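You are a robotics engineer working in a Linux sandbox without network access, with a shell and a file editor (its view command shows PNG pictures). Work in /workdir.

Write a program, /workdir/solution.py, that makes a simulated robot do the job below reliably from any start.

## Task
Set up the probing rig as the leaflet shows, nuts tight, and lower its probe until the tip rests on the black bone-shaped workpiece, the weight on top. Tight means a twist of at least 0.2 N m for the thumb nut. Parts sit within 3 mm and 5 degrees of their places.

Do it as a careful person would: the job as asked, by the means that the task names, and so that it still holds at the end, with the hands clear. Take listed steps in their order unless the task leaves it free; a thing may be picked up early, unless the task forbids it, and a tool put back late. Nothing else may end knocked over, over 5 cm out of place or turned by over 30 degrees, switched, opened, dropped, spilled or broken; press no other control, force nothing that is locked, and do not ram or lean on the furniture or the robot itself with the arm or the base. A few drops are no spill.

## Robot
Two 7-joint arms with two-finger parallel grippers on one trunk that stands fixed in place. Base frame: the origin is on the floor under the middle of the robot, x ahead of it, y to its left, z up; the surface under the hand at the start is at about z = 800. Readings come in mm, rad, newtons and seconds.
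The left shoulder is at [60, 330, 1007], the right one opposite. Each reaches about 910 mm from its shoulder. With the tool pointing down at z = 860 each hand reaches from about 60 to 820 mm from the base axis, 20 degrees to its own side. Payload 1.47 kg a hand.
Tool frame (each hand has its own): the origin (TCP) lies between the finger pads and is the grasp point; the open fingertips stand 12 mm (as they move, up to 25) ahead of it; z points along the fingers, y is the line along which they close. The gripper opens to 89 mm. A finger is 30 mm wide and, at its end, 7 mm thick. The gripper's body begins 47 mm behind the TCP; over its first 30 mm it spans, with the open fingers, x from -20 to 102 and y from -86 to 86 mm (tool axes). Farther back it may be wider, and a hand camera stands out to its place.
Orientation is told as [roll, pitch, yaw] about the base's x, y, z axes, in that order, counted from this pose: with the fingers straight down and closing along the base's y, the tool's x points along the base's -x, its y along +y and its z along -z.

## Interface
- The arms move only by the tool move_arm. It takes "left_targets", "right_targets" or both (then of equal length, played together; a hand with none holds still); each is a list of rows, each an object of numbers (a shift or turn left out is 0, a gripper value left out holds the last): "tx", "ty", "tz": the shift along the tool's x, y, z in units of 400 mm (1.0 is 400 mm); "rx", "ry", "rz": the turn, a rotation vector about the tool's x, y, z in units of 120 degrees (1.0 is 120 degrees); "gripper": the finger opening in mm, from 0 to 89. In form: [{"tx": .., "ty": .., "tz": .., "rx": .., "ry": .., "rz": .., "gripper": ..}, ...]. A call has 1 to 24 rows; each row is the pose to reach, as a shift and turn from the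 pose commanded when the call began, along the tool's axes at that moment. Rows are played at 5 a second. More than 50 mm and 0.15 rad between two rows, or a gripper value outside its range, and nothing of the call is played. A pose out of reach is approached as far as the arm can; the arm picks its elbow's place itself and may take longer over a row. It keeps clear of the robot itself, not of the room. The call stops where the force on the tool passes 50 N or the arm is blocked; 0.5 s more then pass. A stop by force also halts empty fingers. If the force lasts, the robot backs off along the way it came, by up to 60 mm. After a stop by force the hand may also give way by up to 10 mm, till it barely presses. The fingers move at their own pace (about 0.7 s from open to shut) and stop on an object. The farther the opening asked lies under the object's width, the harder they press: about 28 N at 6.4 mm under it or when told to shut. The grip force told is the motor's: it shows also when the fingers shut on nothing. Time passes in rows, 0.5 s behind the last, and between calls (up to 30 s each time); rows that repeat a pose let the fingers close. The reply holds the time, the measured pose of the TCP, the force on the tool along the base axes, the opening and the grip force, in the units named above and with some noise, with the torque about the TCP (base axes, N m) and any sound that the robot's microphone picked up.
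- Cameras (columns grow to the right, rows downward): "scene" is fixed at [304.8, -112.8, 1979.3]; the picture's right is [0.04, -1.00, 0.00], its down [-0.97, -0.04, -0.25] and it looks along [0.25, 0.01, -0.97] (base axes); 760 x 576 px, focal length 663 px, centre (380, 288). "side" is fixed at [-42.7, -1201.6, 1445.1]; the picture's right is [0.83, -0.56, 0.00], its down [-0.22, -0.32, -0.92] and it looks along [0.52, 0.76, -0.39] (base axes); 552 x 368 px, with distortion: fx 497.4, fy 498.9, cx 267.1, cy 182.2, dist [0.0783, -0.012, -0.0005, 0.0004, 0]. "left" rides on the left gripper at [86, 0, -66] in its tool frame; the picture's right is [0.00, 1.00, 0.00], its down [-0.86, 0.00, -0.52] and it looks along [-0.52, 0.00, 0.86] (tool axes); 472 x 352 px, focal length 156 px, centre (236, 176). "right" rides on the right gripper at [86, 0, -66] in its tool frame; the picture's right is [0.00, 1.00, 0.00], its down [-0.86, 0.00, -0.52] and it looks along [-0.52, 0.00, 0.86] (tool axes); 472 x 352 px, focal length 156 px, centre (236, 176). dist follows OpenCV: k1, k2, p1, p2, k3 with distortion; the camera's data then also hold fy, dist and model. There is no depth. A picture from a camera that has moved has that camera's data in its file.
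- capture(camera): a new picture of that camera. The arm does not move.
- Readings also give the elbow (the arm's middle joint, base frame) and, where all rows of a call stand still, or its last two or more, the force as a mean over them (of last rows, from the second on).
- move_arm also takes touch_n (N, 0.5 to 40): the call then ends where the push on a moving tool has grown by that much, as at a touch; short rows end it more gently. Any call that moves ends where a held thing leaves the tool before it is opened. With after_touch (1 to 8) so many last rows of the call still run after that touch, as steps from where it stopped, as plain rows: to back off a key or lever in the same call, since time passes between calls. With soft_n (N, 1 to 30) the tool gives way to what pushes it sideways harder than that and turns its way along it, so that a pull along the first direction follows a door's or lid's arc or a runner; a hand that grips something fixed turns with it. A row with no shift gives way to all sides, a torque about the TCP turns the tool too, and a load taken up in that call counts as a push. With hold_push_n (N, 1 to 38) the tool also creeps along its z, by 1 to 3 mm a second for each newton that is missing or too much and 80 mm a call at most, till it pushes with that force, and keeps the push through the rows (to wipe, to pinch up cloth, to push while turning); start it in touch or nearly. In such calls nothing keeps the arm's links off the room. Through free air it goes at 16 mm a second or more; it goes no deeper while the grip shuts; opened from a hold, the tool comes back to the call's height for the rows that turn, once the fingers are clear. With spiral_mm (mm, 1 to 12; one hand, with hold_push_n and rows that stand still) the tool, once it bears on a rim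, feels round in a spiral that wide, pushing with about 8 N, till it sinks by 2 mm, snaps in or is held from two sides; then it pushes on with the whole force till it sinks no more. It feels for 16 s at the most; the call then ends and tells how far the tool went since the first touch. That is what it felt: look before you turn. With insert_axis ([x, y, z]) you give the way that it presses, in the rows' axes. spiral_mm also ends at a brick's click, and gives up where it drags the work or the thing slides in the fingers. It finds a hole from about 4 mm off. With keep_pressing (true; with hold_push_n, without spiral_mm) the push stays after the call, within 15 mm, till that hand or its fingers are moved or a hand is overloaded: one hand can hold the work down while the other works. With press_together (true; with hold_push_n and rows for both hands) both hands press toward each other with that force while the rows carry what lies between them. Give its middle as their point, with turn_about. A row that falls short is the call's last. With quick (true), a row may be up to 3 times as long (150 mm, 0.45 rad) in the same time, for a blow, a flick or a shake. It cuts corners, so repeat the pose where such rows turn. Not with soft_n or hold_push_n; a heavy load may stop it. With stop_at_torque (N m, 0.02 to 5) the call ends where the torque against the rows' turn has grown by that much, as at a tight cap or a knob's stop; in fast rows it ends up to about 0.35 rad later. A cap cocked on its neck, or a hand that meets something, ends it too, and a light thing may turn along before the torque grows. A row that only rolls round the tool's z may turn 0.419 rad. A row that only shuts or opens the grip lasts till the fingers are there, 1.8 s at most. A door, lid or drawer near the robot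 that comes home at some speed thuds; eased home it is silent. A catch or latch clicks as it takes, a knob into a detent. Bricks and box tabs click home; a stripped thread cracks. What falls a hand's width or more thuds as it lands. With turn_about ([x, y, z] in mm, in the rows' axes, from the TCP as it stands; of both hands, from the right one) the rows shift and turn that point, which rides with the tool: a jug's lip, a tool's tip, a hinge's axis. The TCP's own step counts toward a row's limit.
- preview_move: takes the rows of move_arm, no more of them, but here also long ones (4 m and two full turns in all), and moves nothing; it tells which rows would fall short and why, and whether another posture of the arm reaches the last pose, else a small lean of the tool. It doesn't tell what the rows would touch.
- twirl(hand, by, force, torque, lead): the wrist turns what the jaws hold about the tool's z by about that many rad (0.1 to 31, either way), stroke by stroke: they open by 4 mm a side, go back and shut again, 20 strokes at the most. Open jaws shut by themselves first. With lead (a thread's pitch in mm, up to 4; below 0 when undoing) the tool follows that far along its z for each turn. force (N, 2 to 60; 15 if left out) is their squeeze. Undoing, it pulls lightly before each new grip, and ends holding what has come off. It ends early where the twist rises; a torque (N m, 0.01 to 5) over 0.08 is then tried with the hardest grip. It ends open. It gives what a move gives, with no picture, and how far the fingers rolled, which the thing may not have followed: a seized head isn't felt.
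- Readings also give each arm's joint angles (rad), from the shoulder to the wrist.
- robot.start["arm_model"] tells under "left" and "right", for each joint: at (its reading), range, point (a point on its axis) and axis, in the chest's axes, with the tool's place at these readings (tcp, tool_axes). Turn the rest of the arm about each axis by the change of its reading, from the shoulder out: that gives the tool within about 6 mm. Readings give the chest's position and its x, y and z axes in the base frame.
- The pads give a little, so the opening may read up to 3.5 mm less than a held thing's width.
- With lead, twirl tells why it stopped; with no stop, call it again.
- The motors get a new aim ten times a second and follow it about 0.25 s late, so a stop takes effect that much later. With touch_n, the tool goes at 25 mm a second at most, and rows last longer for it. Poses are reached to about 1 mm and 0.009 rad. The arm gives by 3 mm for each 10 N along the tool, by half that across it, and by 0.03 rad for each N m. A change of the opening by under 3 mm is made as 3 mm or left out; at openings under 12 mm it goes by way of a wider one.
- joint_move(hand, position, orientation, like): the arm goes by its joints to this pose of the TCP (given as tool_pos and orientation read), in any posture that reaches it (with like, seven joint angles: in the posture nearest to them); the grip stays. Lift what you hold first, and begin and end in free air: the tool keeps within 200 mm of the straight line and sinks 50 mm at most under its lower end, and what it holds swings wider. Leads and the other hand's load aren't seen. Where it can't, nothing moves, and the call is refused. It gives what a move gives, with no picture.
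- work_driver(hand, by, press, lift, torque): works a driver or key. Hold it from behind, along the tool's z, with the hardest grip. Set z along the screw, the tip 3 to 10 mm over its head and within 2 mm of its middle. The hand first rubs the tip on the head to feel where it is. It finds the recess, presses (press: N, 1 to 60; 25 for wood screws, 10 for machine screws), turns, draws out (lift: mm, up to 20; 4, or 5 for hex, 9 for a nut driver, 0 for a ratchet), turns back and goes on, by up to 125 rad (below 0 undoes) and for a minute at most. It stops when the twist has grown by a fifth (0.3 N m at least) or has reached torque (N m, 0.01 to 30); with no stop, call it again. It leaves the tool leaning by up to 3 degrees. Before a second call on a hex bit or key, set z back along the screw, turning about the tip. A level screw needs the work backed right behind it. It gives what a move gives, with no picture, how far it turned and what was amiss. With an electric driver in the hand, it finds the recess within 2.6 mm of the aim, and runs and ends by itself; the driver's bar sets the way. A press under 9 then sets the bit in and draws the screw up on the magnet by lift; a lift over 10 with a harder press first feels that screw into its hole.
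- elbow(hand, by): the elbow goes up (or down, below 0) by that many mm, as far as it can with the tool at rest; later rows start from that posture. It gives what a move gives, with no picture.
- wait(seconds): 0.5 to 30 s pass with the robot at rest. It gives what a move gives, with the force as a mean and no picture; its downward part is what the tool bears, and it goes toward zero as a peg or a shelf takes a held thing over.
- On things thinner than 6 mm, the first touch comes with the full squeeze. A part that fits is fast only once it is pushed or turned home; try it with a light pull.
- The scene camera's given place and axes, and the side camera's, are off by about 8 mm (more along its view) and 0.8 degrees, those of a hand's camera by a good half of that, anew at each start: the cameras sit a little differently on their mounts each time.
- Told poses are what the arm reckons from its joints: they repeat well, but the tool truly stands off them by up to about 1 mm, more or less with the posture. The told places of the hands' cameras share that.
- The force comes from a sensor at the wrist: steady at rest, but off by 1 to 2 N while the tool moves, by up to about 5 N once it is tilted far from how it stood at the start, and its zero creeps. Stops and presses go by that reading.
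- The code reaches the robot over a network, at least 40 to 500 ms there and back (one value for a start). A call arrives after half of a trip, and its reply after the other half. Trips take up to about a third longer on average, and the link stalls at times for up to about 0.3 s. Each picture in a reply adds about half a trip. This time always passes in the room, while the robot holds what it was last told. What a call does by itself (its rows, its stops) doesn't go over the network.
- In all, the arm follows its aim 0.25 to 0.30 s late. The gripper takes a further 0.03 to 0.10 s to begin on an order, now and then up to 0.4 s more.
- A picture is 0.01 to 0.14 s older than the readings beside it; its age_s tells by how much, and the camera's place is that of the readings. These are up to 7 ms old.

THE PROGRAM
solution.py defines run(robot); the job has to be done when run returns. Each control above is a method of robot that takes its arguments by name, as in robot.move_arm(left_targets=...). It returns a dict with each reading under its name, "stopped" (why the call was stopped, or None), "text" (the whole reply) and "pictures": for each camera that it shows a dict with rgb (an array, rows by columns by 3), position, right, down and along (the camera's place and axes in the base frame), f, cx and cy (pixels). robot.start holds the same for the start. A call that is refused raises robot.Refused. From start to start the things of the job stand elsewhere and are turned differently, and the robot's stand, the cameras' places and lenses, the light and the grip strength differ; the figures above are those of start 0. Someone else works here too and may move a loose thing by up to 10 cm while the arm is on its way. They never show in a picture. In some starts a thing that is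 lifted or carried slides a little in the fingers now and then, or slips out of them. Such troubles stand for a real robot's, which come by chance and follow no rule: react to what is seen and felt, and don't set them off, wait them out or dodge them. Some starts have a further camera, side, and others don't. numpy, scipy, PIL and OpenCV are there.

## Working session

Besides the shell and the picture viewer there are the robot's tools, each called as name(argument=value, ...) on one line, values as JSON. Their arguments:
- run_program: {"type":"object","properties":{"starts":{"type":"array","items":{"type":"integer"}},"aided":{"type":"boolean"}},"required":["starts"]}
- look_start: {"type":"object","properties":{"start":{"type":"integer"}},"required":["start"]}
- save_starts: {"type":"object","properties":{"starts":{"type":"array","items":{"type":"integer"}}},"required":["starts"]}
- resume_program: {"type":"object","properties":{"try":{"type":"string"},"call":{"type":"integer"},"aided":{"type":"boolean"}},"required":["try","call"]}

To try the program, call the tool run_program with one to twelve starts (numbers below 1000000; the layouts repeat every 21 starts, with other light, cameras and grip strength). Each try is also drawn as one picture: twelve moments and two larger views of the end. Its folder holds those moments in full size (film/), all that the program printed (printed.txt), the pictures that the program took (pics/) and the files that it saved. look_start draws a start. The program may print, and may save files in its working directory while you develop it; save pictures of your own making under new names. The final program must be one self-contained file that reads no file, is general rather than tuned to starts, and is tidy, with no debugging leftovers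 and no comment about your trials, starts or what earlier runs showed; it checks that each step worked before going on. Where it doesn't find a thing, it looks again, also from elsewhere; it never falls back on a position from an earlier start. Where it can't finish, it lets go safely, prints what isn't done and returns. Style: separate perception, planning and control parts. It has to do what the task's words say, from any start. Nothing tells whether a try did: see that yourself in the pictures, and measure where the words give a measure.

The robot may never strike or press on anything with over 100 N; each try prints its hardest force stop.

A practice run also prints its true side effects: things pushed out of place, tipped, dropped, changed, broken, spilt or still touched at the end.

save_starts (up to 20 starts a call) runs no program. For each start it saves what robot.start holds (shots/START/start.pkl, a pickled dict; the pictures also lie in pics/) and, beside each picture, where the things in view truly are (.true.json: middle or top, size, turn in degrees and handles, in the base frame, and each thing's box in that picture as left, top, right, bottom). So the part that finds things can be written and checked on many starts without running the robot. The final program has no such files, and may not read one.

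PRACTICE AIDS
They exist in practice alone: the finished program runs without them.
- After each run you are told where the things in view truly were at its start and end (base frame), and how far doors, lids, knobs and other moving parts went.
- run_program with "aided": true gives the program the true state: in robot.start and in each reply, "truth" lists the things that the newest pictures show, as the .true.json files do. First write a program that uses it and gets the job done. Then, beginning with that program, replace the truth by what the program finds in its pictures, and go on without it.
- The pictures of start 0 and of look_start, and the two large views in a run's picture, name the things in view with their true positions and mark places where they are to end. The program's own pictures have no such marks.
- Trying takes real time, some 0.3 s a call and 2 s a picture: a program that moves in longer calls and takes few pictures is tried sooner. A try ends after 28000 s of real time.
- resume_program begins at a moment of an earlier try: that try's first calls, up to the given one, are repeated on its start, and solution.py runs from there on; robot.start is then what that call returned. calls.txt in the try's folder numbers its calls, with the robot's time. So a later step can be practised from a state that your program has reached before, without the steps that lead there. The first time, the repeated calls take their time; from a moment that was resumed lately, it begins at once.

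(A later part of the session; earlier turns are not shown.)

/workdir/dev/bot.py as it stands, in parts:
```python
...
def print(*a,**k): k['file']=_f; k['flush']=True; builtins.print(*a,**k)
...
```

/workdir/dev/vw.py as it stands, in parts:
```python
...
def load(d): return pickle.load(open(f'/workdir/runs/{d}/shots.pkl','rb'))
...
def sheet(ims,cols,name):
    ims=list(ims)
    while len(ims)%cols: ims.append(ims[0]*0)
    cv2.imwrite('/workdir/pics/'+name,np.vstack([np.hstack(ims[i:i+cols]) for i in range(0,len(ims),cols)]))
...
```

```bash
cd /workdir; cat src/c_perception.py; cat dev/t1.py; cat build.py
```

```text
# ======================================================================================================================
# Perception
# ======================================================================================================================

DIRECTIONS = 8


class View:
    """A picture with its camera, its edge and colour maps, and the place of the hand that took it."""

    def __init__(self, picture, correction=np.eye(4), tool=None, opening=None):
        self.told = pose(picture["position"], Rotation.from_matrix(
            np.array([picture["right"], picture["down"], picture["along"]]).T).as_matrix())
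        self.focal, self.centre = float(picture["f"]), np.array([picture["cx"] - 0.5, picture["cy"] - 0.5])
        self.tool, self.opening = tool, opening
        self.image = cv2.GaussianBlur(np.float32(picture["rgb"]), (0, 0), 0.7)
        self.rows, self.columns = self.image.shape[:2]
        self.correct(correction)
        self._find_tones()
        self._find_edges(np.float32(picture["rgb"]))

    def correct(self, correction):
        """Takes the camera's true seat on its mount into account."""
        self.camera = self.told @ correction
        self.eye = self.camera[:3, 3]
        self.to_camera = inverse(self.camera)
        self.depth = self.hand_depth = np.full((self.rows, self.columns), np.inf, np.float32)
        if self.tool is not None:
            boxes = finger_boxes(self.opening) + housing_boxes(self.opening)[:5]
            for box in boxes:
                self._paint(self.depth, apply(self.tool, lattice(*box)), 0.0)
            self.depth = self.hand_depth = cv2.erode(self.depth, np.ones((3, 3)))

    def project(self, points):
        local = apply(self.to_camera, points)
        return local[..., :2] * self.focal / np.maximum(local[..., 2:], 5.0) + self.centre, local[..., 2]

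    def hide_behind(self, pieces):
        """Notes which pixels the hand and the given convex pieces cover, and at what depth."""
        self.depth = self.hand_depth.copy()
        depths = [self.project(piece.mean(0))[1] for piece in pieces]
        for index in np.argsort(depths)[::-1]:
            if depths[index] > 20.0:
                self._paint(self.depth, pieces[index], depths[index])
        self.depth = cv2.erode(np.minimum(self.depth, self.hand_depth), np.ones((3, 3)))

    def cells(self, pixels, depths, slack=6.0):
        """Flat pixel indices of projected points, and whether the points are in plain view."""
        column, row = np.rint(pixels[..., 0]).astype(np.int32), np.rint(pixels[..., 1]).astype(np.int32)
        inside = (column > 1) & (column < self.columns - 2) & (row > 1) & (row < self.rows - 2) & (depths > 20.0)
        index = (row * self.columns + column) * inside
        return index, inside & (self.depth.ravel()[index] > depths + slack)

    def _paint(self, canvas, points, value):
        pixels = np.clip(self.project(points)[0], -3000, 3000)
        cv2.fillConvexPoly(canvas, cv2.convexHull(np.int32(np.rint(pixels))), float(value))

    def _find_tones(self):
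        colours = self.image[self.hand_depth > 0][::7]
        light = colours.sum(1)
        table = np.median(colours[(light >= np.percentile(light, 65)) & (light <= np.percentile(light, 92))], 0)
        table = np.maximum(table, table[0] * np.array([1.0, 0.8, 0.65]))
        red, green, blue = np.moveaxis((self.image + 6.0) / (table + 6.0), -1, 0)
        is_red = (red > 1.55 * green) & (red > 1.4 * blue) & (red > 0.22)
        is_brass = (blue < 0.62 * green) & (green > 0.62 * red) & (red > 0.2)
        is_blue = (blue > 1.75 * red) & (blue > 0.25)
        plain = ~(is_red | is_brass | is_blue)
        self.tones = np.stack([plain, plain & (green < 0.52), is_red, is_brass, is_blue]).reshape(5, -1)

    def _find_edges(self, raw):
        smooth = cv2.GaussianBlur(raw, (0, 0), 1.0)
        crisp = smooth - 0.6 * cv2.GaussianBlur(raw, (0, 0), 3.0)
        dx, dy = (cv2.Sobel(crisp, cv2.CV_32F, *order, scale=1 / 8) for order in ((1, 0), (0, 1)))
        xx, yy, xy = (dx * dx).mean(2), (dy * dy).mean(2), (dx * dy).mean(2)
        steepness = np.sqrt(np.hypot(xx - yy, 2 * xy))
        angle = 0.5 * np.arctan2(2 * xy, xx - yy)
        self.noise = max(0.3, float(np.percentile(steepness[self.hand_depth > 0], 45)))
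        column, row = np.meshgrid(np.arange(self.columns, dtype=np.float32), np.arange(self.rows, dtype=np.float32))
        crest = np.ones(steepness.shape, bool)
        for side in (-1.0, 1.0):
            crest &= steepness >= cv2.remap(steepness, column + side * np.cos(angle), row + side * np.sin(angle),
                                            cv2.INTER_LINEAR)
        floor = 2.6 * self.noise + 0.2 * cv2.dilate(steepness, np.ones((7, 7)))
        strength = crest * steepness ** 3 / (steepness ** 3 + floor ** 3)
        narrow, wide = [], []
        for k in range(DIRECTIONS):
            aligned = np.float32(strength * np.maximum(np.cos(2 * (angle - k * np.pi / DIRECTIONS)), 0.0) ** 2)
            narrow.append(cv2.GaussianBlur(cv2.dilate(aligned, np.ones((3, 3))) * 0.7 + aligned * 0.3, (0, 0), 0.5))
            spread = cv2.GaussianBlur(cv2.dilate(aligned, np.ones((3, 3))), (0, 0), 1.3)
            wide.append(np.clip(1.3 * (spread - 0.6 * cv2.blur(spread, (17, 17))), 0.0, 1.0))
        self.edges = {False: np.uint8(np.array(narrow) * 255).ravel(), True: np.uint8(np.array(wide) * 255).ravel()}


def outline_in(view, shape, poses, fine):
    """A shape's marks in a view: pixels, depths, unit normals and lengths in pixels, with the marks themselves."""
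    relative = np.float32(view.to_camera @ poses)
    eyes = -np.einsum("nji,nj->ni", relative[:, :3, :3], relative[:, :3, 3])
    marks = shape.marks(eyes, fine)
    spin = np.swapaxes(relative[:, :3, :3], 1, 2)
    points, tangents = marks.points @ spin + relative[:, None, :3, 3], marks.tangents @ spin
    depths = np.maximum(points[..., 2], 5.0)
    rays = points[..., :2] / depths[..., None]
    run = tangents[..., :2] - rays * tangents[..., 2:]
    stretch = np.sqrt(run[..., 0] ** 2 + run[..., 1] ** 2) + 1e-6
    normals = np.stack([-run[..., 1], run[..., 0]], -1) / stretch[..., None]
    return rays * view.focal + np.float32(view.centre), depths, normals, marks.lengths * stretch * view.focal / depths, marks


def score(shape, poses, views, wide=False):
    """How well the views bear out each pose, from 0 to 1: edges where they belong, and the right colours."""
    found, sought, right_colour, coloured = np.zeros((4, len(poses)), np.float32)
    centres = apply(poses, shape.anchor)
    for view in views:
        pixels, depths = view.project(centres)
        margin = shape.size * view.focal / np.maximum(depths, 20.0)
        near = (depths > 20.0) & np.all(np.abs(pixels - view.centre) < view.centre + margin[:, None], axis=1)
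        if view.tool is not None:
            near &= np.linalg.norm(centres - view.eye, axis=1) < 330.0 + shape.size
        chosen = np.flatnonzero(near)
        for batch in np.array_split(chosen, len(chosen) // 1500 + 1) if len(chosen) else ():
            pixels, depths, normals, lengths, marks = outline_in(view, shape, poses[batch], False)
            index, seen = view.cells(pixels, depths)
            direction = np.rint(np.arctan2(normals[..., 1], normals[..., 0]) * (DIRECTIONS / np.pi)).astype(np.int32)
            lengths = lengths * seen
            response = view.edges[wide][(direction % DIRECTIONS) * (view.rows * view.columns) + index]
            found[batch] += np.sum(lengths * response, 1) / 255
            sought[batch] += lengths.sum(1)
            if len(marks.tones):
                index, seen = view.cells(*view.project(apply(poses[batch], marks.spots)))
                weights = marks.spot_weights * seen
                right_colour[batch] += np.sum(weights * view.tones[marks.tones, index], 1)
                coloured[batch] += weights.sum(1)
    return found / (sought + 40.0) * (0.15 + 0.85 * (right_colour + 1e-3) / (coloured + 1e-3))


def best_apart(shape, poses, scores, count, spacing, angle=0.5):
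    """Indices of the best poses that differ from one another."""
    order = np.argsort(-scores)[:6000]
    centres, axes = apply(poses[order], shape.anchor), poses[order, :3, 2 if shape.round else 0]
    alive, kept = np.ones(len(order), bool), []
    while alive.any() and len(kept) < count:
        k = np.argmax(alive)
        kept.append(order[k])
        alive &= (np.linalg.norm(centres - centres[k], axis=1) > spacing) | (axes @ axes[k] < np.cos(angle))
    return np.array(kept, int)


def climb(shape, poses, views, spread, rounds=6, tries=40):
    """Improves each pose by a shrinking random search; `spread` holds the first step sizes along and about x, y, z."""
    random = np.random.default_rng(0)
    for k in range(rounds):
        steps = random.normal(size=(len(poses), tries, 6)) * spread * 0.72 ** k
        steps[:, 0] = 0.0
        trials = twisted(poses[:, None], steps, apply(poses, shape.anchor)[:, None])
        scores = score(shape, trials.reshape(-1, 4, 4), views, wide=k < rounds // 2).reshape(len(poses), tries)
        poses = trials[np.arange(len(poses)), scores.argmax(1)]
    return poses, scores.max(1)


def match_edges(view, shape, frame, width):
    """Looks for the edge (or printed line) next to each visible mark.

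    Gives the marks' places, how far their pictures move along the normal for a shift of one mm, the offsets to the
    edges in pixels, the edges' strengths from 0 to 1, and the marks' lengths in pixels."""
    pixels, depths, normals, lengths, marks = outline_in(view, shape, frame[None], True)
    keep = view.cells(pixels[0], depths[0], -4.0)[1] & (lengths[0] > 0.05)
    pixels, depths, normals, lengths = (array[0][keep] for array in (pixels, depths, normals, lengths))
    if len(pixels) < 4:
        return None
    reach = np.ceil(2.5 * width) + 3.0
    offsets = np.arange(-reach, reach + 0.1, 0.5)
    profile = 0.0
    for aside in (-1.0, 0.0, 1.0):
        path = pixels[:, None] + normals[:, None] * offsets[:, None] + aside * normals[:, None, ::-1] * [-1, 1]
        profile += cv2.remap(view.image, np.float32(path), None, cv2.INTER_LINEAR, borderMode=cv2.BORDER_REPLICATE) / 3
    if shape.printed:
        grey = profile.mean(2)
        signal, offsets = np.maximum(grey[:, 4:-4] - np.maximum(grey[:, :-8], grey[:, 8:]), 0.0) / 4, offsets[4:-4]
        peaks = grey[:, 4:-4]
    else:
        signal, offsets = np.sqrt(np.mean((profile[:, 3:] - profile[:, :-3]) ** 2, 2)) / 1.5, offsets[:-3] + 0.75
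        peaks = signal
    floor = 4.5 * view.noise + 0.25 * signal.max(1, keepdims=True)
    strength = (signal ** 3 / (signal ** 3 + floor ** 3))[:, 1:-1]
    before, here, after = peaks[:, :-2], peaks[:, 1:-1], peaks[:, 2:]
    strength *= (here >= before) & (here > after)
    places = offsets[1:-1] + np.clip(0.25 * (before - after) / np.minimum(before + after - 2 * here, -1e-6), -0.3, 0.3)
    choice = np.argmax(strength * np.exp(-0.5 * (places / width) ** 2), 1)
    rows = np.arange(len(pixels))
    slope = np.c_[normals * view.focal, -np.sum(normals * (pixels - view.centre), 1)] / depths[:, None]
    return (apply(frame, marks.points[0][keep]), slope @ view.camera[:3, :3].T, places[rows, choice],
            strength[rows, choice], lengths)


@dataclass
class Fit:
    pose: np.ndarray
    support: float
    seen: float
    information: np.ndarray


def fit(shape, frame, views, spread, widths=(2.5, 2.0, 1.5, 1.2, 1.0, 0.8, 0.8), play=0.6, axes=np.eye(3)):
    """Draws a pose onto the edges in the views.

    `spread` is how far the pose may be off along and about `axes`; `play` is how far each camera may be off."""
    start = frame
    pivot = apply(frame, shape.anchor)
    basis = np.kron(np.eye(2), axes) * spread
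    state = np.zeros(6 + 3 * len(views))
    support = seen = 0.0
    for width in widths:
        matrix, vector = np.eye(len(state)), -state.copy()
        support = seen = 0.0
        for k, view in enumerate(views):
            own = np.r_[0:6, 6 + 3 * k:9 + 3 * k]
            matched = match_edges(view, shape, shifted(frame, play * state[own[6:]]), width)
            if matched is None:
                continue
            points, slopes, offsets, strengths, lengths = matched
            jacobian = np.c_[np.c_[slopes, np.cross(points - pivot, slopes)] @ basis, play * slopes]
            weights = strengths * np.minimum(lengths, 4.0) / (1 + (offsets / (0.7 * width)) ** 2) ** 2
            matrix[np.ix_(own, own)] += jacobian.T @ (jacobian * weights[:, None])
            vector[own] += jacobian.T @ (weights * offsets)
            support += np.sum(lengths * strengths * np.exp(-0.5 * (offsets / 0.8) ** 2))
            seen += lengths.sum()
        state += 1.25 * np.linalg.solve(matrix, vector) if width > widths[-1] else np.linalg.solve(matrix, vector)
        frame = twisted(start, basis @ state[:6], pivot)
    covariance = basis @ np.linalg.inv(matrix)[:6, :6] @ basis.T
    return Fit(frame, support / (seen + 30.0), seen, np.linalg.inv(covariance + 1e-10 * np.eye(6)))


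def around(frame, pivot, reach, step, angles):
    """Poses shifted over the table and turned about the vertical."""
    shifts = spaced(-reach, reach, step)
    moves = lattice(shifts, shifts, [0.0], [0.0], [0.0], angles)
    return twisted(frame, moves, apply(frame, pivot))


def find_in_scene(shape, view, height, angles, step):
    """The best few poses of a large flat thing anywhere in the scene camera's picture."""
    places = at_height(lattice(np.arange(300.0, 950.0, step), np.arange(-350.0, 350.0, step)), height)
    poses = pose(places[:, None], about("z", angles)).reshape(-1, 4, 4)
    dark = view.tones[DARK][view.cells(*view.project(apply(poses, shape.spots[::2])))[0]].mean(1)
    poses = poses[dark > 0.6]
    if not len(poses):
        return []
    poses = poses[best_apart(shape, poses, score(shape, poses, [view], wide=True), 8, 25.0, 0.2)]
    poses, scores = climb(shape, poses, [view], np.array([4, 4, 6, 0, 0, 3.0 / shape.size]), rounds=8)
    return [poses[k] for k in np.argsort(-scores)]


def find_print(view, guess, reach, angles):
    """Fits the base's printed pattern in one picture, searching round a guess."""
    poses = around(guess, np.zeros(3), reach, 2.5, angles)
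    poses = poses[best_apart(BASE_PRINT, poses, score(BASE_PRINT, poses, [view], wide=True), 4, 6.0, 0.1)]
    poses, scores = climb(BASE_PRINT, poses, [view], np.array([2, 2, 4, 0.01, 0.01, 0.02]), rounds=8, tries=60)
    return fit(BASE_PRINT, poses[scores.argmax()], [view], np.array([9, 9, 9, 0.03, 0.03, 0.05]), play=0.0)


def calibrate(sightings, base):
    """Finds the base and the seat of each hand camera from fits (hand, view, fit) made with the told cameras."""
    hands = sorted({hand for hand, _, _ in sightings})
    arm_error = np.diag([0.5] * 3 + [0.002] * 3) ** 2
    whiten = [np.linalg.cholesky(np.linalg.inv(np.linalg.inv(found.information) + arm_error)).T
              for _, _, found in sightings]

    def unpack(values):
        seats = {hand: pose(values[3 + 6 * k:6 + 6 * k], turn(values[6 + 6 * k:9 + 6 * k]))
                 for k, hand in enumerate(hands)}
        return pose([values[0], values[1], base[2, 3]], about("z", values[2])), seats

    def misfit(values):
        frame, seats = unpack(values)
        rows = [values[3:] / np.tile([4.0] * 3 + [0.008] * 3, len(hands))]
        for (hand, view, found), scale in zip(sightings, whiten):
            expected = view.told @ inverse(view.told @ seats[hand]) @ frame
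            shift = apply(expected, BASE_PRINT.anchor) - apply(found.pose, BASE_PRINT.anchor)
            rows.append(scale @ np.r_[shift, turn_vector(expected[:3, :3] @ found.pose[:3, :3].T)])
        return np.concatenate(rows)

    start = np.r_[base[:2, 3], heading(base), np.zeros(6 * len(hands))]
    return unpack(least_squares(misfit, start, loss="soft_l1", f_scale=2.0, x_scale="jac").x)


import time; t=time.time()
from rig import *
print('import',time.time()-t)
import pickle,json
for s in range(40):
    st=pickle.load(open(f'../shots/{s}/start.pkl','rb')); th=json.load(open(f'../shots/{s}/pics/000_scene.true.json'))['things'][0]
    t=time.time(); v=View(st['pictures']['scene']); t1=time.time()
    B=find_in_scene(BENCH,v,800,np.radians(np.arange(-9,9.1,1.5)),6.); t2=time.time()
    P=find_in_scene(BASE,v,818,np.radians(np.arange(0,180,3.)),6.); t3=time.time()
    print(s,'bench',B[0][:3,3].round(),np.degrees(heading(B[0])).round(1),score(BENCH,np.array(B[:1]),[v]).round(2),'base err',(P[0][:2,3]-th['centre'][:2]).round(),((np.degrees(heading(P[0]))-th['yaw']+90)%180-90).round(1),score(BASE,np.array(P[:3]),[v]).round(2),np.round([t1-t,t2-t1,t3-t2],1))
import glob,sys
src=''.join(open(f).read() for f in sorted(glob.glob('/workdir/src/*.py'))).rstrip()+'\n'
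open('/workdir/dev/rig.py','w').write(src)
if len(sys.argv)>1:
    if sys.argv[1]!='final': src+='\n\n'+open(sys.argv[1]).read()
    open('/workdir/solution.py','w').write(src)
```

View /workdir/start0/pics/000_scene.png

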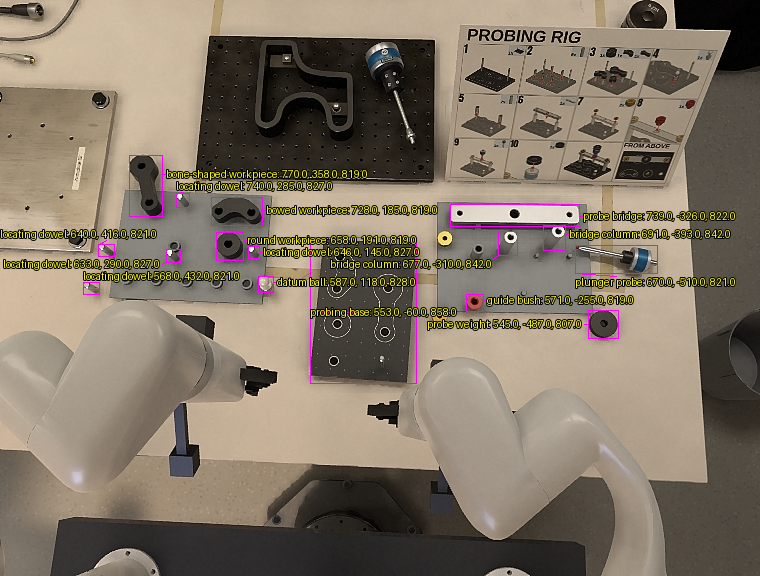

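```bash
cd /workdir; cat dev/kin.py dev/bot.py dev/vw.py dev/ba.py; cat summ.py; cat solution.py | head -80; ls runs
```

```text
import numpy as np
from scipy.spatial.transform import Rotation as Rot
DOWN=np.diag([-1.,1,-1])
def rot(v): return Rot.from_rotvec(v).as_matrix()
def log(R): return Rot.from_matrix(R).as_rotvec()
def from_rpy(o): return Rot.from_euler('xyz',o).as_matrix()@DOWN
def to_rpy(R): return Rot.from_matrix(R@DOWN).as_euler('xyz')
def pose(p,R=np.eye(3)):
    T=np.eye(4); T[:3,:3]=R; T[:3,3]=p; return T
def tool(p,yaw,lean=0.):
    return pose(p,rot([0,0,yaw])@rot([0,-lean,0])@np.diag([1.,-1,-1]))
def skew(a): return np.array([[0,-a[2],a[1]],[a[2],0,-a[0]],[-a[1],a[0],0]])
class Chain:
    def __init__(s,start,h):
        m=start['arm_model'][h]; C=np.array(start['chest axes']).T; c=np.array(start['chest position'])
        s.at=np.array(m['at']); s.rng=np.array(m['range']); s.pt=np.array(m['point'])@C.T+c
        s.ax=np.array(m['axis'])@C.T; s.ax/=np.linalg.norm(s.ax,axis=1)[:,None]
        s.T=pose(C@m['tcp']+c,Rot.from_matrix(C@np.array(m['tool_axes']).T).as_matrix())
        s.K=np.array([skew(a) for a in s.ax]); s.K2=s.K@s.K; s.side=1 if h=='left' else -1
    def fk(s,q):
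        d=q-s.at; Rs=np.eye(3)+np.sin(d)[:,None,None]*s.K+(1-np.cos(d))[:,None,None]*s.K2
        R=np.eye(3); t=np.zeros(3); P=np.empty((7,3)); A=np.empty((7,3))
        for i in range(7):
            P[i]=R@s.pt[i]+t; A[i]=R@s.ax[i]; R=R@Rs[i]; t=P[i]-R@s.pt[i]
        return pose(R@s.T[:3,3]+t,R@s.T[:3,:3]),P,A
    def ik(s,T,q0=None,it=60):
        if q0 is None:
            d=T[:3,3]-200*T[:3,2]-s.pt[0]; q=np.array([-s.side*np.arctan2(d[1],d[0]),.4,0,1.6,0,1.2,0])
            F,_,A=s.fk(q); x=T[:3,1]; q[6]=np.arctan2(np.cross(F[:3,1],x)@A[6],F[:3,1]@x)
        else: q=np.array(q0,float)
        for k in range(it):
            F,P,A=s.fk(q); e=np.r_[(T[:3,3]-F[:3,3])/300,log(T[:3,:3]@F[:3,:3].T)]
            J=np.vstack([np.cross(A,F[:3,3]-P).T/300,A.T]); Jp=J.T@np.linalg.inv(J@J.T+1e-4*np.eye(6))
            g=np.zeros(7); g[2]=-.5*q[2]
            dq=Jp@e+(np.eye(7)-Jp@J)@g*(k<it-15)
            q=q+dq*min(1,.4/np.abs(dq).max()); q[6]=(q[6]+np.pi)%(2*np.pi)-np.pi
            q[:6]=np.clip(q[:6],s.rng[:6,0]+.05,s.rng[:6,1]-.05); q[3]=max(q[3],.5)
            if np.abs(dq).max()<1e-3: break
        return q if np.linalg.norm(e)<3e-3 and abs(q[6])<3.0 else None
import numpy as np,time,pickle
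from kin import *
_f=open('log.txt','w')
import builtins
def print(*a,**k): k['file']=_f; k['flush']=True; builtins.print(*a,**k)
class Bot:
    def __init__(s,robot):
        s.r=robot; s.last=robot.start; s.shots=[]
        st=robot.start if 'arm_model' in robot.start else pickle.load(open('/workdir/shots/0/start.pkl','rb'))
        s.ch={h:Chain(st,h) for h in('left','right')}
    def T(s,h): return pose(s.last[h+'_tool_pos'],from_rpy(s.last[h+'_orientation']))
    def say(s,tag,h):
        l=s.last; print(tag,h,l['t'],l[h+'_tool_pos'],l[h+'_orientation'],'F',l[h+'_contact_force'],'w',l[h+'_width'],l[h+'_grasp_force'],'q',l[h+'_joint angles'],l['stopped'],flush=True)
    def rows(s,h,T,g=None,step=45,hold=0):
        A=s.T(h); d=A[:3,:3].T@(T[:3,3]-A[:3,3]); w=log(A[:3,:3].T@T[:3,:3])
        n=int(max(1,np.ceil(np.linalg.norm(d)/step),np.ceil(np.linalg.norm(w)/.14)))
        rows=[]
        for i in list(range(1,n+1))+[n]*hold:
            f=i/n; r=dict(zip(['tx','ty','tz','rx','ry','rz'],[*(d*f/400),*(w*f/np.radians(120))]))
            if g is not None: r['gripper']=g
            rows.append({k:float(v) for k,v in r.items()})
        return rows
    def go(s,h,T,g=None,step=45,hold=0,**kw):
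        s.last=s.r.move_arm(**{h+'_targets':s.rows(h,T,g,step,hold)},**kw); s.say('go',h); return s.last
    def grip(s,h,g):
        s.last=s.r.move_arm(**{h+'_targets':[dict(gripper=g)]*2}); s.say('grip',h)
    def jm(s,h,T):
        q=s.ch[h].ik(T)
        if q is None: print('no ik',h,T[:3,3]); return False
        t=time.time()
        try: s.last=s.r.joint_move(hand=h,position=[float(x) for x in T[:3,3]],orientation=[float(x) for x in to_rpy(T[:3,:3])],like=[float(x) for x in q])
        except s.r.Refused as e: print('refused',e); return False
        s.say('jm',h); print('   want',T[:3,3].round(1),q.round(2),round(time.time()-t,2)); return True
    def shot(s,h,tag=''):
        c=s.r.capture(camera=h); p=dict(c['pictures'][h]); p.update(hand=h,tag=tag,truth=c.get('truth'),T=s.T(h) if h in s.ch else None,width=s.last.get(h+'_width'),q=s.last.get(h+'_joint angles'))
        s.shots.append(p); return p
    def save(s): pickle.dump(s.shots,open('shots.pkl','wb'))
import sys,pickle,cv2,numpy as np
def load(d): return pickle.load(open(f'/workdir/runs/{d}/shots.pkl','rb'))
def proj(p,X):
    c=(np.asarray(X,float)-p['position'])@np.array([p['right'],p['down'],p['along']]).T
    return np.stack([p['cx']+p['f']*c[...,0]/c[...,2],p['cy']+p['f']*c[...,1]/c[...,2]],-1),c[...,2]
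def crop(p,X,mm=60,out=300):
    uv,z=proj(p,X); s=mm*p['f']/z*2/out
    M=np.array([[s,0,uv[0]-s*out/2],[0,s,uv[1]-s*out/2]])
    return cv2.warpAffine(p['rgb'][...,::-1],M,(out,out),flags=cv2.INTER_CUBIC|cv2.WARP_INVERSE_MAP)
def sheet(ims,cols,name):
    ims=list(ims)
    while len(ims)%cols: ims.append(ims[0]*0)
    cv2.imwrite('/workdir/pics/'+name,np.vstack([np.hstack(ims[i:i+cols]) for i in range(0,len(ims),cols)]))
def ortho(p,T,xr,yr,res=.25):
    x,y=np.meshgrid(np.arange(xr[0],xr[1],res),np.arange(yr[1],yr[0],-res))
    X=np.stack([x,y,0*x],-1)@T[:3,:3].T+T[:3,3]; uv,z=proj(p,X); uv=uv.astype(np.float32)
    return cv2.remap(p['rgb'][...,::-1],uv[...,0],uv[...,1],cv2.INTER_CUBIC)
def grid(im,xr,yr,res,step=10):
    im=im.copy()
    for x in np.arange(np.ceil(xr[0]/step)*step,xr[1],step):
        u=int((x-xr[0])/res); cv2.line(im,(u,0),(u,8),(0,255,0)); 
        if x%(2*step)==0: cv2.putText(im,str(int(x)),(u-10,20),0,.4,(0,255,0))
    for y in np.arange(np.ceil(yr[0]/step)*step,yr[1],step):
        v=int((yr[1]-y)/res); cv2.line(im,(0,v),(8,v),(0,255,0))
        if y%(2*step)==0: cv2.putText(im,str(int(y)),(10,v+4),0,.4,(0,255,0))
    return im
from vw import *
from kin import *
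from scipy.optimize import least_squares
H0=np.array([[-40,40],[40,40],[-92,-52],[-32,-52],[32,-45],[98,-45.]])
def ring_centres(p,T):
    out=[]
    res=.25; k=np.arange(-48,49)*res; r=np.hypot(*np.meshgrid(k,k))
    tm=(np.exp(-((r-8)/1.3)**2)-.5*(r<6.5)).astype(np.float32)
    for i,h in enumerate(H0):
        xr=(h[0]-22,h[0]+22); yr=(h[1]-22,h[1]+22)
        o=ortho(p,T,xr,yr,res).mean(2).astype(np.float32)
        m=cv2.matchTemplate(o,tm,cv2.TM_CCOEFF_NORMED); _,v,_,l=cv2.minMaxLoc(m)
        X=np.array([xr[0]+(l[0]+48)*res,yr[1]-(l[1]+48)*res,0])@T[:3,:3].T+T[:3,3]
        if v>.6: out.append((i,proj(p,X)[0]))
    return out
def corrected(p,c):
    q=dict(p); A=np.array([p['right'],p['down'],p['along']]); q['position']=p['position']+c[:3]@A
    A=rot(c[3:6]).T@A; q['right'],q['down'],q['along']=A; return q
def cal(d,free=False,verbose=True):
    S=load(d); t=[t for t in S[0]['truth'] if 'base' in t['name']][0]
    T=pose([*t['centre'][:2],818],rot([0,0,np.radians(t['yaw'])]))
    V=[(p,ring_centres(p,T)) for p in S if p['tag']=='base']
    def res(x,split=False):
        B=pose(x[:3],rot([0,0,x[3]])); H=H0+x[16:28].reshape(6,2)*free; X=np.c_[H,np.zeros(6)]@B[:3,:3].T+B[:3,3]; r=[]
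        for p,o in V:
            q=corrected(p,x[4:10] if p['hand']=='left' else x[10:16]); q['f']=p['f']*(1+x[28]); uv,z=proj(q,X)
            r.append(np.array([(uv[i]-u)*z[i]/p['f'] for i,u in o]).reshape(-1,2))
        if split: return r
        return np.r_[np.vstack(r).ravel(),x[4:16]/np.tile([4,4,4,.008,.008,.008],2)*.3,x[16:28]*.05,x[28]*1e4,(x[2]-818)*10]
    x=least_squares(res,np.r_[T[:3,3],np.radians(t['yaw']),np.zeros(25)]).x
    if verbose:
        print(d,'base',x[:3].round(2),np.degrees(x[3]).round(2),t['centre'],t['yaw'],'\n L',x[4:7].round(1),np.degrees(x[7:10]).round(2),'R',x[10:13].round(1),np.degrees(x[13:16]).round(2))
        if free: print((H0+x[16:28].reshape(6,2)).round(1).tolist())
        print(' '.join(f"{p['hand'][0]}{len(r)}{r.mean(0).round(1)}{r.std(0).max():.2f}" for (p,o),r in zip(V,res(x,True))))
    return x,S
def calibrated(d):
    x,S=cal(d,verbose=False)
    return [corrected(p,x[4:10] if p['hand']=='left' else x[10:16]) for p in S if p['hand']!='scene']
if __name__=='__main__':
    for d in ('005_start21','005_start24','005_start27'): cal(d)
import json,pickle,glob,sys
for s in map(int,sys.argv[1:]):
  T={}
  for f in glob.glob(f'shots/{s}/pics/*.true.json'):
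    for t in json.load(open(f))['things']: T[(t['name'],tuple(t['centre']))]=t
  st=pickle.load(open(f'shots/{s}/start.pkl','rb'))
  print('==',s,list(st['pictures']),st['pictures']['scene']['position'],st['pictures']['scene']['f'],st['pictures']['left']['f'],st['pictures']['right']['f'],st['left_tool_pos'],st['right_tool_pos'])
  print('; '.join(f"{t['name'].split()[0][:4]}{t['name'].split()[-1][:3]} {int(t['centre'][0])},{int(t['centre'][1])},{int(t['centre'][2])} y{int(t['yaw'])} t{t['tilt']}" for k,t in sorted(T.items())))
import sys; sys.path.insert(0,'/workdir/dev')
from bot import *
def run(robot):
    b=Bot(robot)
    park={'left':tool([300,480,1080],0.),'right':tool([300,-480,1080],0)}
    for h in park: b.jm(h,park[h])
    B=pose([552.9,-59.9,816],rot([0,0,np.radians(178.45)]))
    W=lambda x,y,z: B[:3,:3]@[x,y,z]+B[:3,3]
    # gripper portraits
    b.jm('right',tool([420,-70,1080],0))
    cam=tool([0,0,0],-np.pi/2,np.radians(90+31))
    def campose(p,hd):
        T=tool([0,0,0],hd,np.radians(90-31)); T[:3,3]=np.array(p)-T[:3,:3]@[86,0,-66]; return T
    b.jm('left',tool([440,150,1080],-np.pi/2,np.radians(90)))
    b.shot('left','gripA'); b.shots[-1]['O']=b.T('right')
    b.jm('right',tool([420,-70,1080],np.pi/2))
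    b.shot('left','gripB'); b.shots[-1]['O']=b.T('right')
    b.grip('right',30)
    b.shot('left','gripC'); b.shots[-1]['O']=b.T('right')
    b.jm('right',park['right'])
    h='left'
    b.jm(h,tool([430,150,950],-.6)); b.grip(h,0)
    b.go(h,tool([430,150,835],-.6)); b.go(h,tool([430,150,815],-.6),step=2,touch_n=3); print(b.last['text'])
    b.last=robot.wait(seconds=.5); print(b.last[h+'_mean force'],b.last[h+'_tool_pos'])
    b.go(h,tool([430,150,960],-.6))
    b.go(h,tool(W(0,0,140),-.6)); b.go(h,tool(W(0,0,40),-.6)); b.go(h,tool(W(0,0,15),-.6),step=2,touch_n=3)
    b.last=robot.wait(seconds=.5); print(b.last[h+'_mean force'],b.last[h+'_tool_pos'])
    b.go(h,tool(W(0,0,160),-.6),g=40)
    for src,hole,off in [((646,145,848),(-92,-50.),(0,0)),((633,290,848),(-32,-50),(2,0)),((640,416,842),(32,-43),(0,3))]:
        hd=0. if src[1]<200 else -.3
        b.jm(h,tool([*src[:2],950],hd)); b.go(h,tool([*src[:2],src[2]+30],hd),g=32); b.shot(h,'pre')
        b.go(h,tool([*src[:2],src[2]+7],hd),step=10,touch_n=8); b.grip(h,0); b.shot(h,'held0')
        b.go(h,tool([*src[:2],990],hd)); b.shot(h,'held')
        t=W(hole[0]+off[0],hole[1]+off[1],0)
        b.go(h,tool([*t[:2],990],-.6)); b.go(h,tool([*t[:2],816+49+6],-.6)); p=b.shot(h,'over'); 
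        t0=time.time()
        b.last=robot.move_arm(left_targets=[{}]*2,hold_push_n=10,spiral_mm=5); print(b.last['text'].split('right_tool')[0],b.last['text'].split('chest axes')[1],time.time()-t0)
        p=b.shot(h,'in'); print([x for x in p['truth'] if 'dowel' in x['name'] and x['centre'][1]<100])
        b.grip(h,32); T=b.T(h); T[2,3]=990; b.go(h,T)
        p=b.shot(h,'after'); print([x for x in p['truth'] if ('dowel' in x['name'] or 'base' in x['name']) and x['centre'][1]<100])
    b.save()
003_start0
004_start0
005_start21
005_start24
005_start27
006_start21
```

```bash
cd /workdir; python3 summ.py 0 1 2 3 4 5 6 7 8 9 10 11 12 13 14 15 16 17 18 19 20 | cut -c1-900
```

```text
== 0 ['scene', 'right', 'left', 'side'] [ 304.8 -112.8 1979.3] 663.3 156.2 156.2 [378.9, 99.8, 1180.3] [351.6, -172.7, 1128.4]
bonewor 770,358,819 y-160 t6; bowewor 728,185,819 y-90 t0; bridcol 677,-310,842 y-73 t0; bridcol 691,-393,842 y-2 t0; datubal 587,118,828 y52 t0; guidbus 571,-255,819 y51 t0; locadow 568,432,821 y144 t0; locadow 633,290,827 y109 t0; locadow 640,416,821 y18 t0; locadow 646,145,827 y92 t0; locadow 740,285,827 y156 t0; plunpro 670,-510,821 y-10 t90; probbri 739,-326,822 y-88 t0; probwei 545,-487,807 y52 t0; probbas 553,-60,858 y178 t0; rounwor 658,191,819 y75 t0
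== 1 ['scene', 'right', 'left', 'side'] [ 653.6  196.4 1981.4] 649.7 156.2 156.2 [337.1, 199.1, 1166.7] [372.3, -121.8, 1139.8]
bonewor 668,462,819 y-121 t8; bowewor 628,285,819 y-90 t0; bridcol 403,-319,811 y92 t90; bridcol 588,-366,842 y-37 t0; datubal 485,519,828 y108 t0; guidbus 576,-130,818 y-98 t0; locadow 434,301,806 y90 t90; locadow 473,367,827 y26 t0; locadow 490,475,827 y-90 t0; locadow 521,502,827 y-16 t0; locadow 566,339,827 y-117 t0; plunpro 516,-120,830 y154 t95; probbri 635,-235,822 y-90 t0; probwei 525,-388,811 y47 t10; probbas 560,65,858 y-90 t0; rounwor 561,428,819 y163 t0
== 2 ['scene', 'right', 'left', 'side'] [ 181.2 -281.4 2310.6] 791.3 156.2 156.2 [362.5, 150.4, 1201.7] [340.7, -192.4, 1169.9]
bonewor 670,394,819 y-180 t0; bowewor 723,122,819 y142 t13; bridcol 572,-376,842 y-156 t0; bridcol 658,-286,842 y51 t0; datubal 631,320,834 y77 t0; guidbus 569,-286,818 y159 t0; locadow 541,301,821 y-41 t0; locadow 568,245,827 y-73 t0; locadow 682,285,827 y-65 t0; locadow 732,211,827 y-163 t0; locadow 732,277,827 y-46 t0; plunpro 616,-215,827 y-103 t90; probbri 735,-335,822 y-90 t0; probwei 564,-468,813 y-22 t0; probbas 595,-60,858 y-14 t0; rounwor 615,187,819 y-3 t0
== 3 ['scene', 'right', 'left', 'side'] [ 230.2 -177.2 1969.9] 654.8 156.2 156.2 [341.7, 192.1, 1175.5] [352.1, -171.3, 1160.6]
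bonewor 642,465,818 y-168 t9; bowewor 631,216,819 y67 t0; bridcol 545,-219,842 y25 t0; bridcol 714,-131,836 y-25 t0; datubal 717,193,834 y51 t0; guidbus 625,-374,818 y-93 t0; locadow 563,365,827 y-73 t0; locadow 576,317,827 y-88 t0; locadow 645,379,827 y11 t0; locadow 674,318,827 y-72 t0; locadow 707,318,827 y-42 t0; plunpro 609,-216,879 y-90 t1; probbri 685,-285,822 y-90 t0; probwei 498,-410,812 y114 t12; probbas 549,13,858 y7 t0; rounwor 713,368,819 y-92 t0
== 4 ['scene', 'right', 'left', 'side'] [ 535.9  144.9 2018.4] 612.4 156.2 156.2 [333.1, 207.1, 1162.7] [378.2, -100.8, 1107.3]
bonewor 650,517,819 y93 t0; bowewor 546,307,819 y91 t0; bridcol 539,-251,817 y-144 t90; bridcol 541,-369,811 y-5 t90; datubal 443,530,828 y8 t0; guidbus 578,-33,813 y101 t0; locadow 433,267,806 y109 t90; locadow 444,368,821 y17 t0; locadow 457,488,827 y34 t0; locadow 540,491,827 y79 t0; locadow 671,318,821 y107 t0; plunpro 533,-173,824 y-35 t78; probbri 635,-185,822 y-90 t0; probwei 464,-303,813 y-114 t0; probbas 483,132,858 y-9 t0; rounwor 544,394,819 y174 t0
== 5 ['scene', 'right', 'left', 'side'] [ 609.6  321.9 2022.5] 629.6 156.2 156.2 [388.7, 251.5, 1115.5] [376.6, -107.7, 1152.0]
bonewor 630,429,819 y-90 t0; bowewor 637,278,819 y110 t0; bridcol 422,-160,811 y-90 t90; bridcol 536,-313,842 y77 t0; datubal 476,561,811 y-176 t93; guidbus 445,-297,813 y-179 t0; locadow 444,452,821 y-81 t0; locadow 458,330,827 y27 t0; locadow 463,298,827 y-1 t0; locadow 515,331,827 y141 t0; locadow 516,207,818 y137 t50; plunpro 549,-259,827 y73 t90; probbri 641,-280,822 y81 t0; probwei 440,-373,810 y58 t9; probbas 536,73,858 y-90 t0; rounwor 567,432,819 y70 t0
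== 6 ['scene', 'right', 'left', 'side'] [ 359.3  -89.2 1983.6] 708.1 156.2 156.2 [373.4, 117.1, 1195.5] [352.9, -169.7, 1163.1]
bonewor 745,353,819 y151 t0; bowewor 728,185,819 y-90 t0; bridcol 513,-394,811 y90 t90; bridcol 638,-356,842 y-128 t0; datubal 516,384,811 y-87 t92; guidbus 684,-184,813 y-73 t59; locadow 534,186,806 y-96 t90; locadow 629,274,827 y46 t0; locadow 641,239,827 y158 t0; locadow 679,217,827 y35 t0; locadow 775,256,821 y-122 t0; plunpro 583,-298,827 y138 t90; probbri 735,-335,822 y-90 t0; probwei 594,-485,811 y10 t10; probbas 660,-35,858 y-90 t0; rounwor 562,135,819 y115 t0
== 7 ['scene', 'right', 'left', 'side'] [ 315.5 -199.6 2070.8] 691.5 156.2 156.2 [324.2, 631.1, 1171.8] [379.1, -572.2, 1102.1]
bonewor 830,476,817 y60 t7; bowewor 778,285,819 y-90 t0; bridcol 660,-181,842 y91 t0; bridcol 734,-321,842 y-96 t0; datubal 638,183,811 y11 t92; guidbus 697,-221,819 y-89 t0; locadow 598,464,821 y-150 t0; locadow 606,304,827 y37 t0; locadow 664,494,827 y-5 t0; locadow 670,409,827 y143 t0; locadow 734,328,827 y58 t0; plunpro 711,-68,821 y71 t90; probbri 792,-303,822 y-90 t0; probwei 729,-389,811 y105 t9; probbas 624,58,858 y177 t0; rounwor 705,270,819 y-90 t0
== 8 ['scene', 'right', 'left', 'side'] [ 767.4 -243.5 1990.9] 591.5 156.2 156.2 [385.5, 70.7, 1113.1] [419.2, -302.3, 1108.8]
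bonewor 621,325,819 y-24 t0; bowewor 625,120,819 y-73 t0; bridcol 576,-392,842 y26 t0; bridcol 651,-579,811 y-180 t90; datubal 540,189,834 y27 t0; guidbus 456,-403,818 y-21 t0; locadow 460,284,827 y141 t0; locadow 463,54,806 y163 t90; locadow 503,393,821 y-68 t0; locadow 581,206,827 y-145 t0; locadow 686,250,806 y90 t90; plunpro 467,-335,827 y97 t90; probbri 635,-385,822 y-90 t0; probwei 468,-488,813 y135 t0; probbas 459,-83,858 y-157 t0; rounwor 555,120,819 y-90 t0
== 9 ['scene', 'right', 'left', 'side'] [ 297.1   38.5 2036.8] 725.3 156.2 156.2 [338.5, 618.0, 1109.4] [373.0, -118.2, 1180.8]
bonewor 772,456,818 y-92 t12; bowewor 728,285,819 y-90 t0; bridcol 637,-235,842 y-2 t0; bridcol 681,-329,842 y40 t0; datubal 709,518,828 y90 t0; guidbus 630,-352,818 y-133 t0; locadow 616,332,827 y-100 t0; locadow 620,519,821 y16 t0; locadow 643,474,827 y-123 t0; locadow 644,354,827 y-90 t0; locadow 772,275,821 y85 t0; plunpro 647,-117,832 y-139 t100; probbri 731,-258,822 y92 t0; probwei 551,-384,811 y152 t11; probbas 660,65,858 y-90 t0; rounwor 641,229,819 y13 t0
== 10 ['scene', 'right', 'left', 'side'] [ 271.6 -268.7 1987. ] 676.1 156.2 156.2 [370.9, 128.1, 1181.2] [333.1, -206.2, 1151.6]
bonewor 617,390,819 y-143 t0; bowewor 678,185,819 y-90 t0; bridcol 446,-251,811 y-92 t90; bridcol 493,-486,836 y1 t0; datubal 597,253,834 y8 t0; guidbus 586,-209,818 y29 t0; locadow 484,205,806 y-105 t90; locadow 506,131,827 y155 t0; locadow 508,304,827 y-71 t0; locadow 531,403,827 y3 t0; locadow 724,259,821 y-112 t0; plunpro 598,-318,827 y126 t90; probbri 685,-335,822 y-90 t0; probwei 511,-362,813 y-99 t0; probbas 578,-23,858 y180 t0; rounwor 582,187,819 y158 t0
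== 11 ['scene', 'right', 'left', 'side'] [ 432.7 -100.4 2034.1] 636.4 156.2 156.2 [336.3, 200.2, 1156.0] [379.7, -95.5, 1170.9]
bonewor 606,378,819 y86 t0; bowewor 587,198,819 y-172 t0; bridcol 586,-253,842 y-84 t0; bridcol 654,-437,836 y94 t0; datubal 637,280,834 y-65 t0; guidbus 524,-318,818 y104 t0; locadow 444,214,821 y156 t0; locadow 459,465,821 y67 t0; locadow 463,334,827 y-56 t0; locadow 540,382,827 y20 t0; locadow 663,187,827 y138 t0; plunpro 419,-298,821 y12 t90; probbri 641,-270,822 y-88 t0; probwei 477,-215,813 y-148 t0; probbas 459,12,858 y-21 t0; rounwor 569,275,819 y177 t0
== 12 ['scene', 'right', 'left', 'side'] [ 586.9  -58.9 2039.4] 662.8 156.2 156.2 [365.3, 142.5, 1169.8] [358.7, -157.6, 1133.5]
bonewor 643,426,819 y-59 t0; bowewor 628,235,819 y-90 t0; bridcol 535,-191,842 y176 t0; bridcol 580,-170,842 y-94 t0; datubal 512,425,834 y-64 t0; guidbus 490,-309,818 y-87 t0; locadow 481,337,827 y-91 t0; locadow 507,361,827 y-17 t0; locadow 560,203,827 y92 t0; locadow 566,310,827 y43 t0; locadow 571,401,827 y-156 t0; plunpro 588,-553,821 y-80 t90; probbri 634,-285,822 y-87 t0; probwei 518,-367,813 y-132 t0; probbas 501,10,858 y-169 t0; rounwor 442,201,817 y-177 t11
== 13 ['scene', 'right', 'left', 'side'] [ 312.6 -135.9 1976.7] 621.9 156.2 156.2 [414.6, 207.0, 1096.0] [370.7, -125.5, 1125.8]
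bonewor 730,379,819 y-90 t0; bowewor 728,235,819 y-90 t0; bridcol 634,-165,842 y105 t0; bridcol 687,-267,842 y-21 t0; datubal 659,308,834 y98 t0; guidbus 619,-335,818 y149 t0; locadow 542,167,821 y97 t0; locadow 542,321,821 y10 t0; locadow 585,232,827 y-105 t0; locadow 618,252,827 y44 t0; locadow 776,364,821 y-89 t0; plunpro 659,-216,879 y-90 t1; probbri 735,-285,822 y-90 t0; probwei 548,-367,812 y-162 t12; probbas 577,23,858 y2 t0; rounwor 660,417,819 y-128 t0
== 14 ['scene', 'right', 'left', 'side'] [ 400.8 -122.4 1981.7] 599.8 156.2 156.2 [361.1, 152.3, 1196.0] [371.8, -122.6, 1144.8]
bonewor 730,429,819 y-90 t0; bowewor 728,285,819 y-90 t0; bridcol 511,-141,811 y91 t90; bridcol 675,-96,842 y-23 t0; datubal 581,197,819 y82 t59; guidbus 556,-275,818 y164 t0; locadow 562,511,821 y158 t0; locadow 596,396,827 y93 t0; locadow 664,512,821 y-95 t0; locadow 670,206,815 y-174 t59; locadow 721,515,821 y118 t0; plunpro 665,-276,827 y40 t90; probbri 735,-235,822 y-90 t0; probwei 655,-363,813 y-108 t0; probbas 660,65,858 y-90 t0; rounwor 642,463,819 y-142 t0
== 15 ['scene', 'right', 'left', 'side'] [ 655.9  -63.5 2022.5] 473.8 156.2 156.2 [341.9, 191.1, 1194.5] [366.9, -137.2, 1142.5]
bonewor 759,441,819 y-28 t0; bowewor 728,235,819 y-90 t0; bridcol 634,-265,842 y-129 t0; bridcol 689,-260,842 y-93 t0; datubal 642,383,834 y54 t0; guidbus 533,-322,813 y-92 t59; locadow 575,432,827 y144 t0; locadow 590,393,827 y-118 t0; locadow 594,342,827 y52 t0; locadow 636,333,827 y116 t0; locadow 669,180,827 y4 t0; plunpro 654,-199,827 y138 t90; probbri 735,-285,822 y-90 t0; probwei 558,-230,813 y161 t0; probbas 570,17,858 y-169 t0; rounwor 642,270,819 y-97 t0
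== 16 ['scene', 'right', 'left', 'side'] [ 290.7 -134.  1985.1] 625.2 156.2 156.2 [366.9, 135.2, 1120.4] [355.5, -599.9, 1104.1]
bonewor 756,382,819 y-106 t0; bowewor 728,185,819 y-90 t0; bridcol 541,-299,836 y-8 t0; bridcol 557,-228,842 y45 t0; datubal 570,415,828 y176 t0; guidbus 524,-380,814 y90 t90; locadow 559,244,827 y-136 t0; locadow 616,387,827 y-125 t0; locadow 644,340,827 y33 t0; locadow 661,387,827 y-77 t0; locadow 760,119,821 y-37 t0; plunpro 667,-332,827 y143 t90; probbri 735,-335,822 y-90 t0; probwei 590,-435,813 y-90 t0; probbas 660,-35,858 y-90 t0; rounwor 641,248,819 y126 t0
== 17 ['scene', 'right', 'left', 'side'] [ 624.8  -49.7 2044.6] 673.8 156.2 156.2 [417.1, 201.1, 1139.6] [368.8, -132.1, 1139.9]
bonewor 645,465,818 y24 t8; bowewor 668,236,819 y-92 t0; bridcol 580,-160,842 y-167 t0; bridcol 604,-359,842 y-18 t0; datubal 529,460,834 y99 t0; guidbus 494,-383,813 y163 t0; locadow 506,200,827 y-35 t0; locadow 564,166,821 y93 t0; locadow 596,304,827 y99 t0; locadow 665,330,827 y160 t0; locadow 726,303,821 y-91 t0; plunpro 608,-297,827 y-35 t90; probbri 685,-285,822 y-90 t0; probwei 604,-435,811 y-118 t11; probbas 571,6,858 y-83 t0; rounwor 489,278,818 y58 t13
== 18 ['scene', 'right', 'left', 'side'] [ 632.   -68.8 2012.9] 609.1 156.2 156.2 [361.0, 151.3, 1095.6] [367.4, -136.0, 1132.4]
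bonewor 630,329,819 y-90 t0; bowewor 628,185,819 y-90 t0; bridcol 497,-295,842 y145 t0; bridcol 586,-379,842 y-106 t0; datubal 547,390,834 y61 t0; guidbus 623,-165,814 y-174 t90; locadow 464,364,827 y104 t0; locadow 470,240,827 y129 t0; locadow 493,346,827 y176 t0; locadow 553,253,827 y27 t0; locadow 604,419,821 y164 t0; plunpro 491,-222,827 y-146 t90; probbri 631,-333,822 y-92 t0; probwei 525,-478,812 y132 t12; probbas 535,-26,858 y-92 t0; rounwor 541,325,819 y25 t0
== 19 ['scene', 'right', 'left', 'side'] [ 688.4  121.3 2025. ] 613.5 156.2 156.2 [355.8, 164.3, 1192.6] [371.2, -126.8, 1115.7]
bonewor 655,511,818 y153 t9; bowewor 696,305,819 y109 t0; bridcol 603,-178,842 y101 t0; bridcol 656,-248,842 y-178 t0; datubal 526,517,828 y-59 t0; guidbus 527,-196,818 y-6 t0; locadow 512,393,827 y-19 t0; locadow 540,384,827 y47 t0; locadow 634,378,827 y95 t0; locadow 641,406,827 y-173 t0; locadow 697,413,827 y-149 t0; plunpro 584,-295,827 y-174 t90; probbri 699,-258,822 y-89 t0; probwei 580,-368,813 y118 t0; probbas 512,68,858 y100 t0; rounwor 599,307,819 y95 t0
== 20 ['scene', 'right', 'left', 'side'] [ 630.6  119.7 2010.8] 542.1 156.2 156.2 [360.6, 152.5, 1171.4] [363.0, -146.3, 1163.7]
bonewor 730,379,819 y-90 t0; bowewor 738,224,819 y103 t0; bridcol 611,-414,842 y127 t0; bridcol 698,-308,842 y142 t0; datubal 549,281,828 y-65 t0; guidbus 647,-277,818 y-69 t0; locadow 541,187,821 y77 t0; locadow 564,325,827 y156 t0; locadow 617,477,806 y-1 t90; locadow 632,189,827 y-174 t0; locadow 681,308,827 y-156 t0; plunpro 659,-216,879 y-90 t1; probbri 769,-373,815 y88 t35; probwei 545,-379,811 y-180 t10; probbas 670,26,858 y-87 t0; rounwor 657,401,819 y157 t0
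```

```bash
cd /workdir; ls -t pics | head -40; python3 - <<'E'
import sys; sys.path.insert(0,'dev')
from vw import *
for d in ('005_start21','005_start24','005_start27','006_start21'):
    S=load(d); print(d,[(p['hand'][0],p['tag']) for p in S])
S=load('005_start21')
sheet([p['rgb'][...,::-1] for p in S if p['hand']!='scene'][4:16],4,'a.png')
E
```

```text
a.png
baseortho.npy
b.png
m4.png
m3.png
m2.png
m1.png
m0.png
tab.png
leaf.png
005_start21 [('l', 'base'), ('l', 'base'), ('l', 'base'), ('l', 'base'), ('l', 'base'), ('l', 'base'), ('l', 'ball'), ('l', 'ball'), ('l', 'ball'), ('l', 'bowed'), ('l', 'bowed'), ('l', 'bowed'), ('l', 'bone-shaped'), ('l', 'dowel'), ('l', 'dowel'), ('l', 'dowel'), ('r', 'base'), ('r', 'base'), ('r', 'base'), ('r', 'base'), ('r', 'base'), ('r', 'base'), ('r', 'bush'), ('r', 'bush'), ('r', 'bush'), ('r', 'probe'), ('r', 'probe'), ('r', 'probe'), ('r', 'bridge'), ('r', 'bridge'), ('r', 'bridge'), ('r', 'weight'), ('r', 'weight'), ('r', 'weight'), ('s', '')]
005_start24 [('l', 'base'), ('l', 'base'), ('l', 'base'), ('l', 'base'), ('l', 'base'), ('l', 'base'), ('l', 'ball'), ('l', 'ball'), ('l', 'ball'), ('l', 'bowed'), ('l', 'bowed'), ('l', 'bowed'), ('l', 'bone-shaped'), ('l', 'bone-shaped'), ('l', 'bone-shaped'), ('l', 'dowel'), ('l', 'dowel'), ('l', 'dowel'), ('r', 'base'), ('r', 'base'), ('r', 'base'), ('r', 'base'), ('r', 'base'), ('r', 'base'), ('r', 'bush'), ('r', 'bush'), ('r', 'bush'), ('r', 'probe'), ('r', 'probe'), ('r', 'probe'), ('r', 'bridge'), ('r', 'bridge'), ('r', 'bridge'), ('r', 'weight'), ('r', 'weight'), ('r', 'weight'), ('s', '')]
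005_start27 [('l', 'base'), ('l', 'base'), ('l', 'ball'), ('l', 'ball'), ('l', 'ball'), ('l', 'bowed'), ('l', 'bowed'), ('l', 'bowed'), ('l', 'bone-shaped'), ('l', 'bone-shaped'), ('l', 'bone-shaped'), ('l', 'dowel'), ('l', 'dowel'), ('l', 'dowel'), ('r', 'base'), ('r', 'base'), ('r', 'base'), ('r', 'base'), ('r', 'base'), ('r', 'base'), ('r', 'bush'), ('r', 'bush'), ('r', 'bush'), ('r', 'probe'), ('r', 'probe'), ('r', 'probe'), ('r', 'bridge'), ('r', 'bridge'), ('r', 'bridge'), ('r', 'weight'), ('r', 'weight'), ('r', 'weight'), ('s', '')]
006_start21 [('l', 'gripA'), ('l', 'gripB'), ('l', 'gripC'), ('l', 'pre'), ('l', 'held0'), ('l', 'held'), ('l', 'over'), ('l', 'in'), ('l', 'after'), ('l', 'pre'), ('l', 'held0'), ('l', 'held'), ('l', 'over'), ('l', 'in'), ('l', 'after'), ('l', 'pre'), ('l', 'held0'), ('l', 'held'), ('l', 'over'), ('l', 'in'), ('l', 'after')]
```

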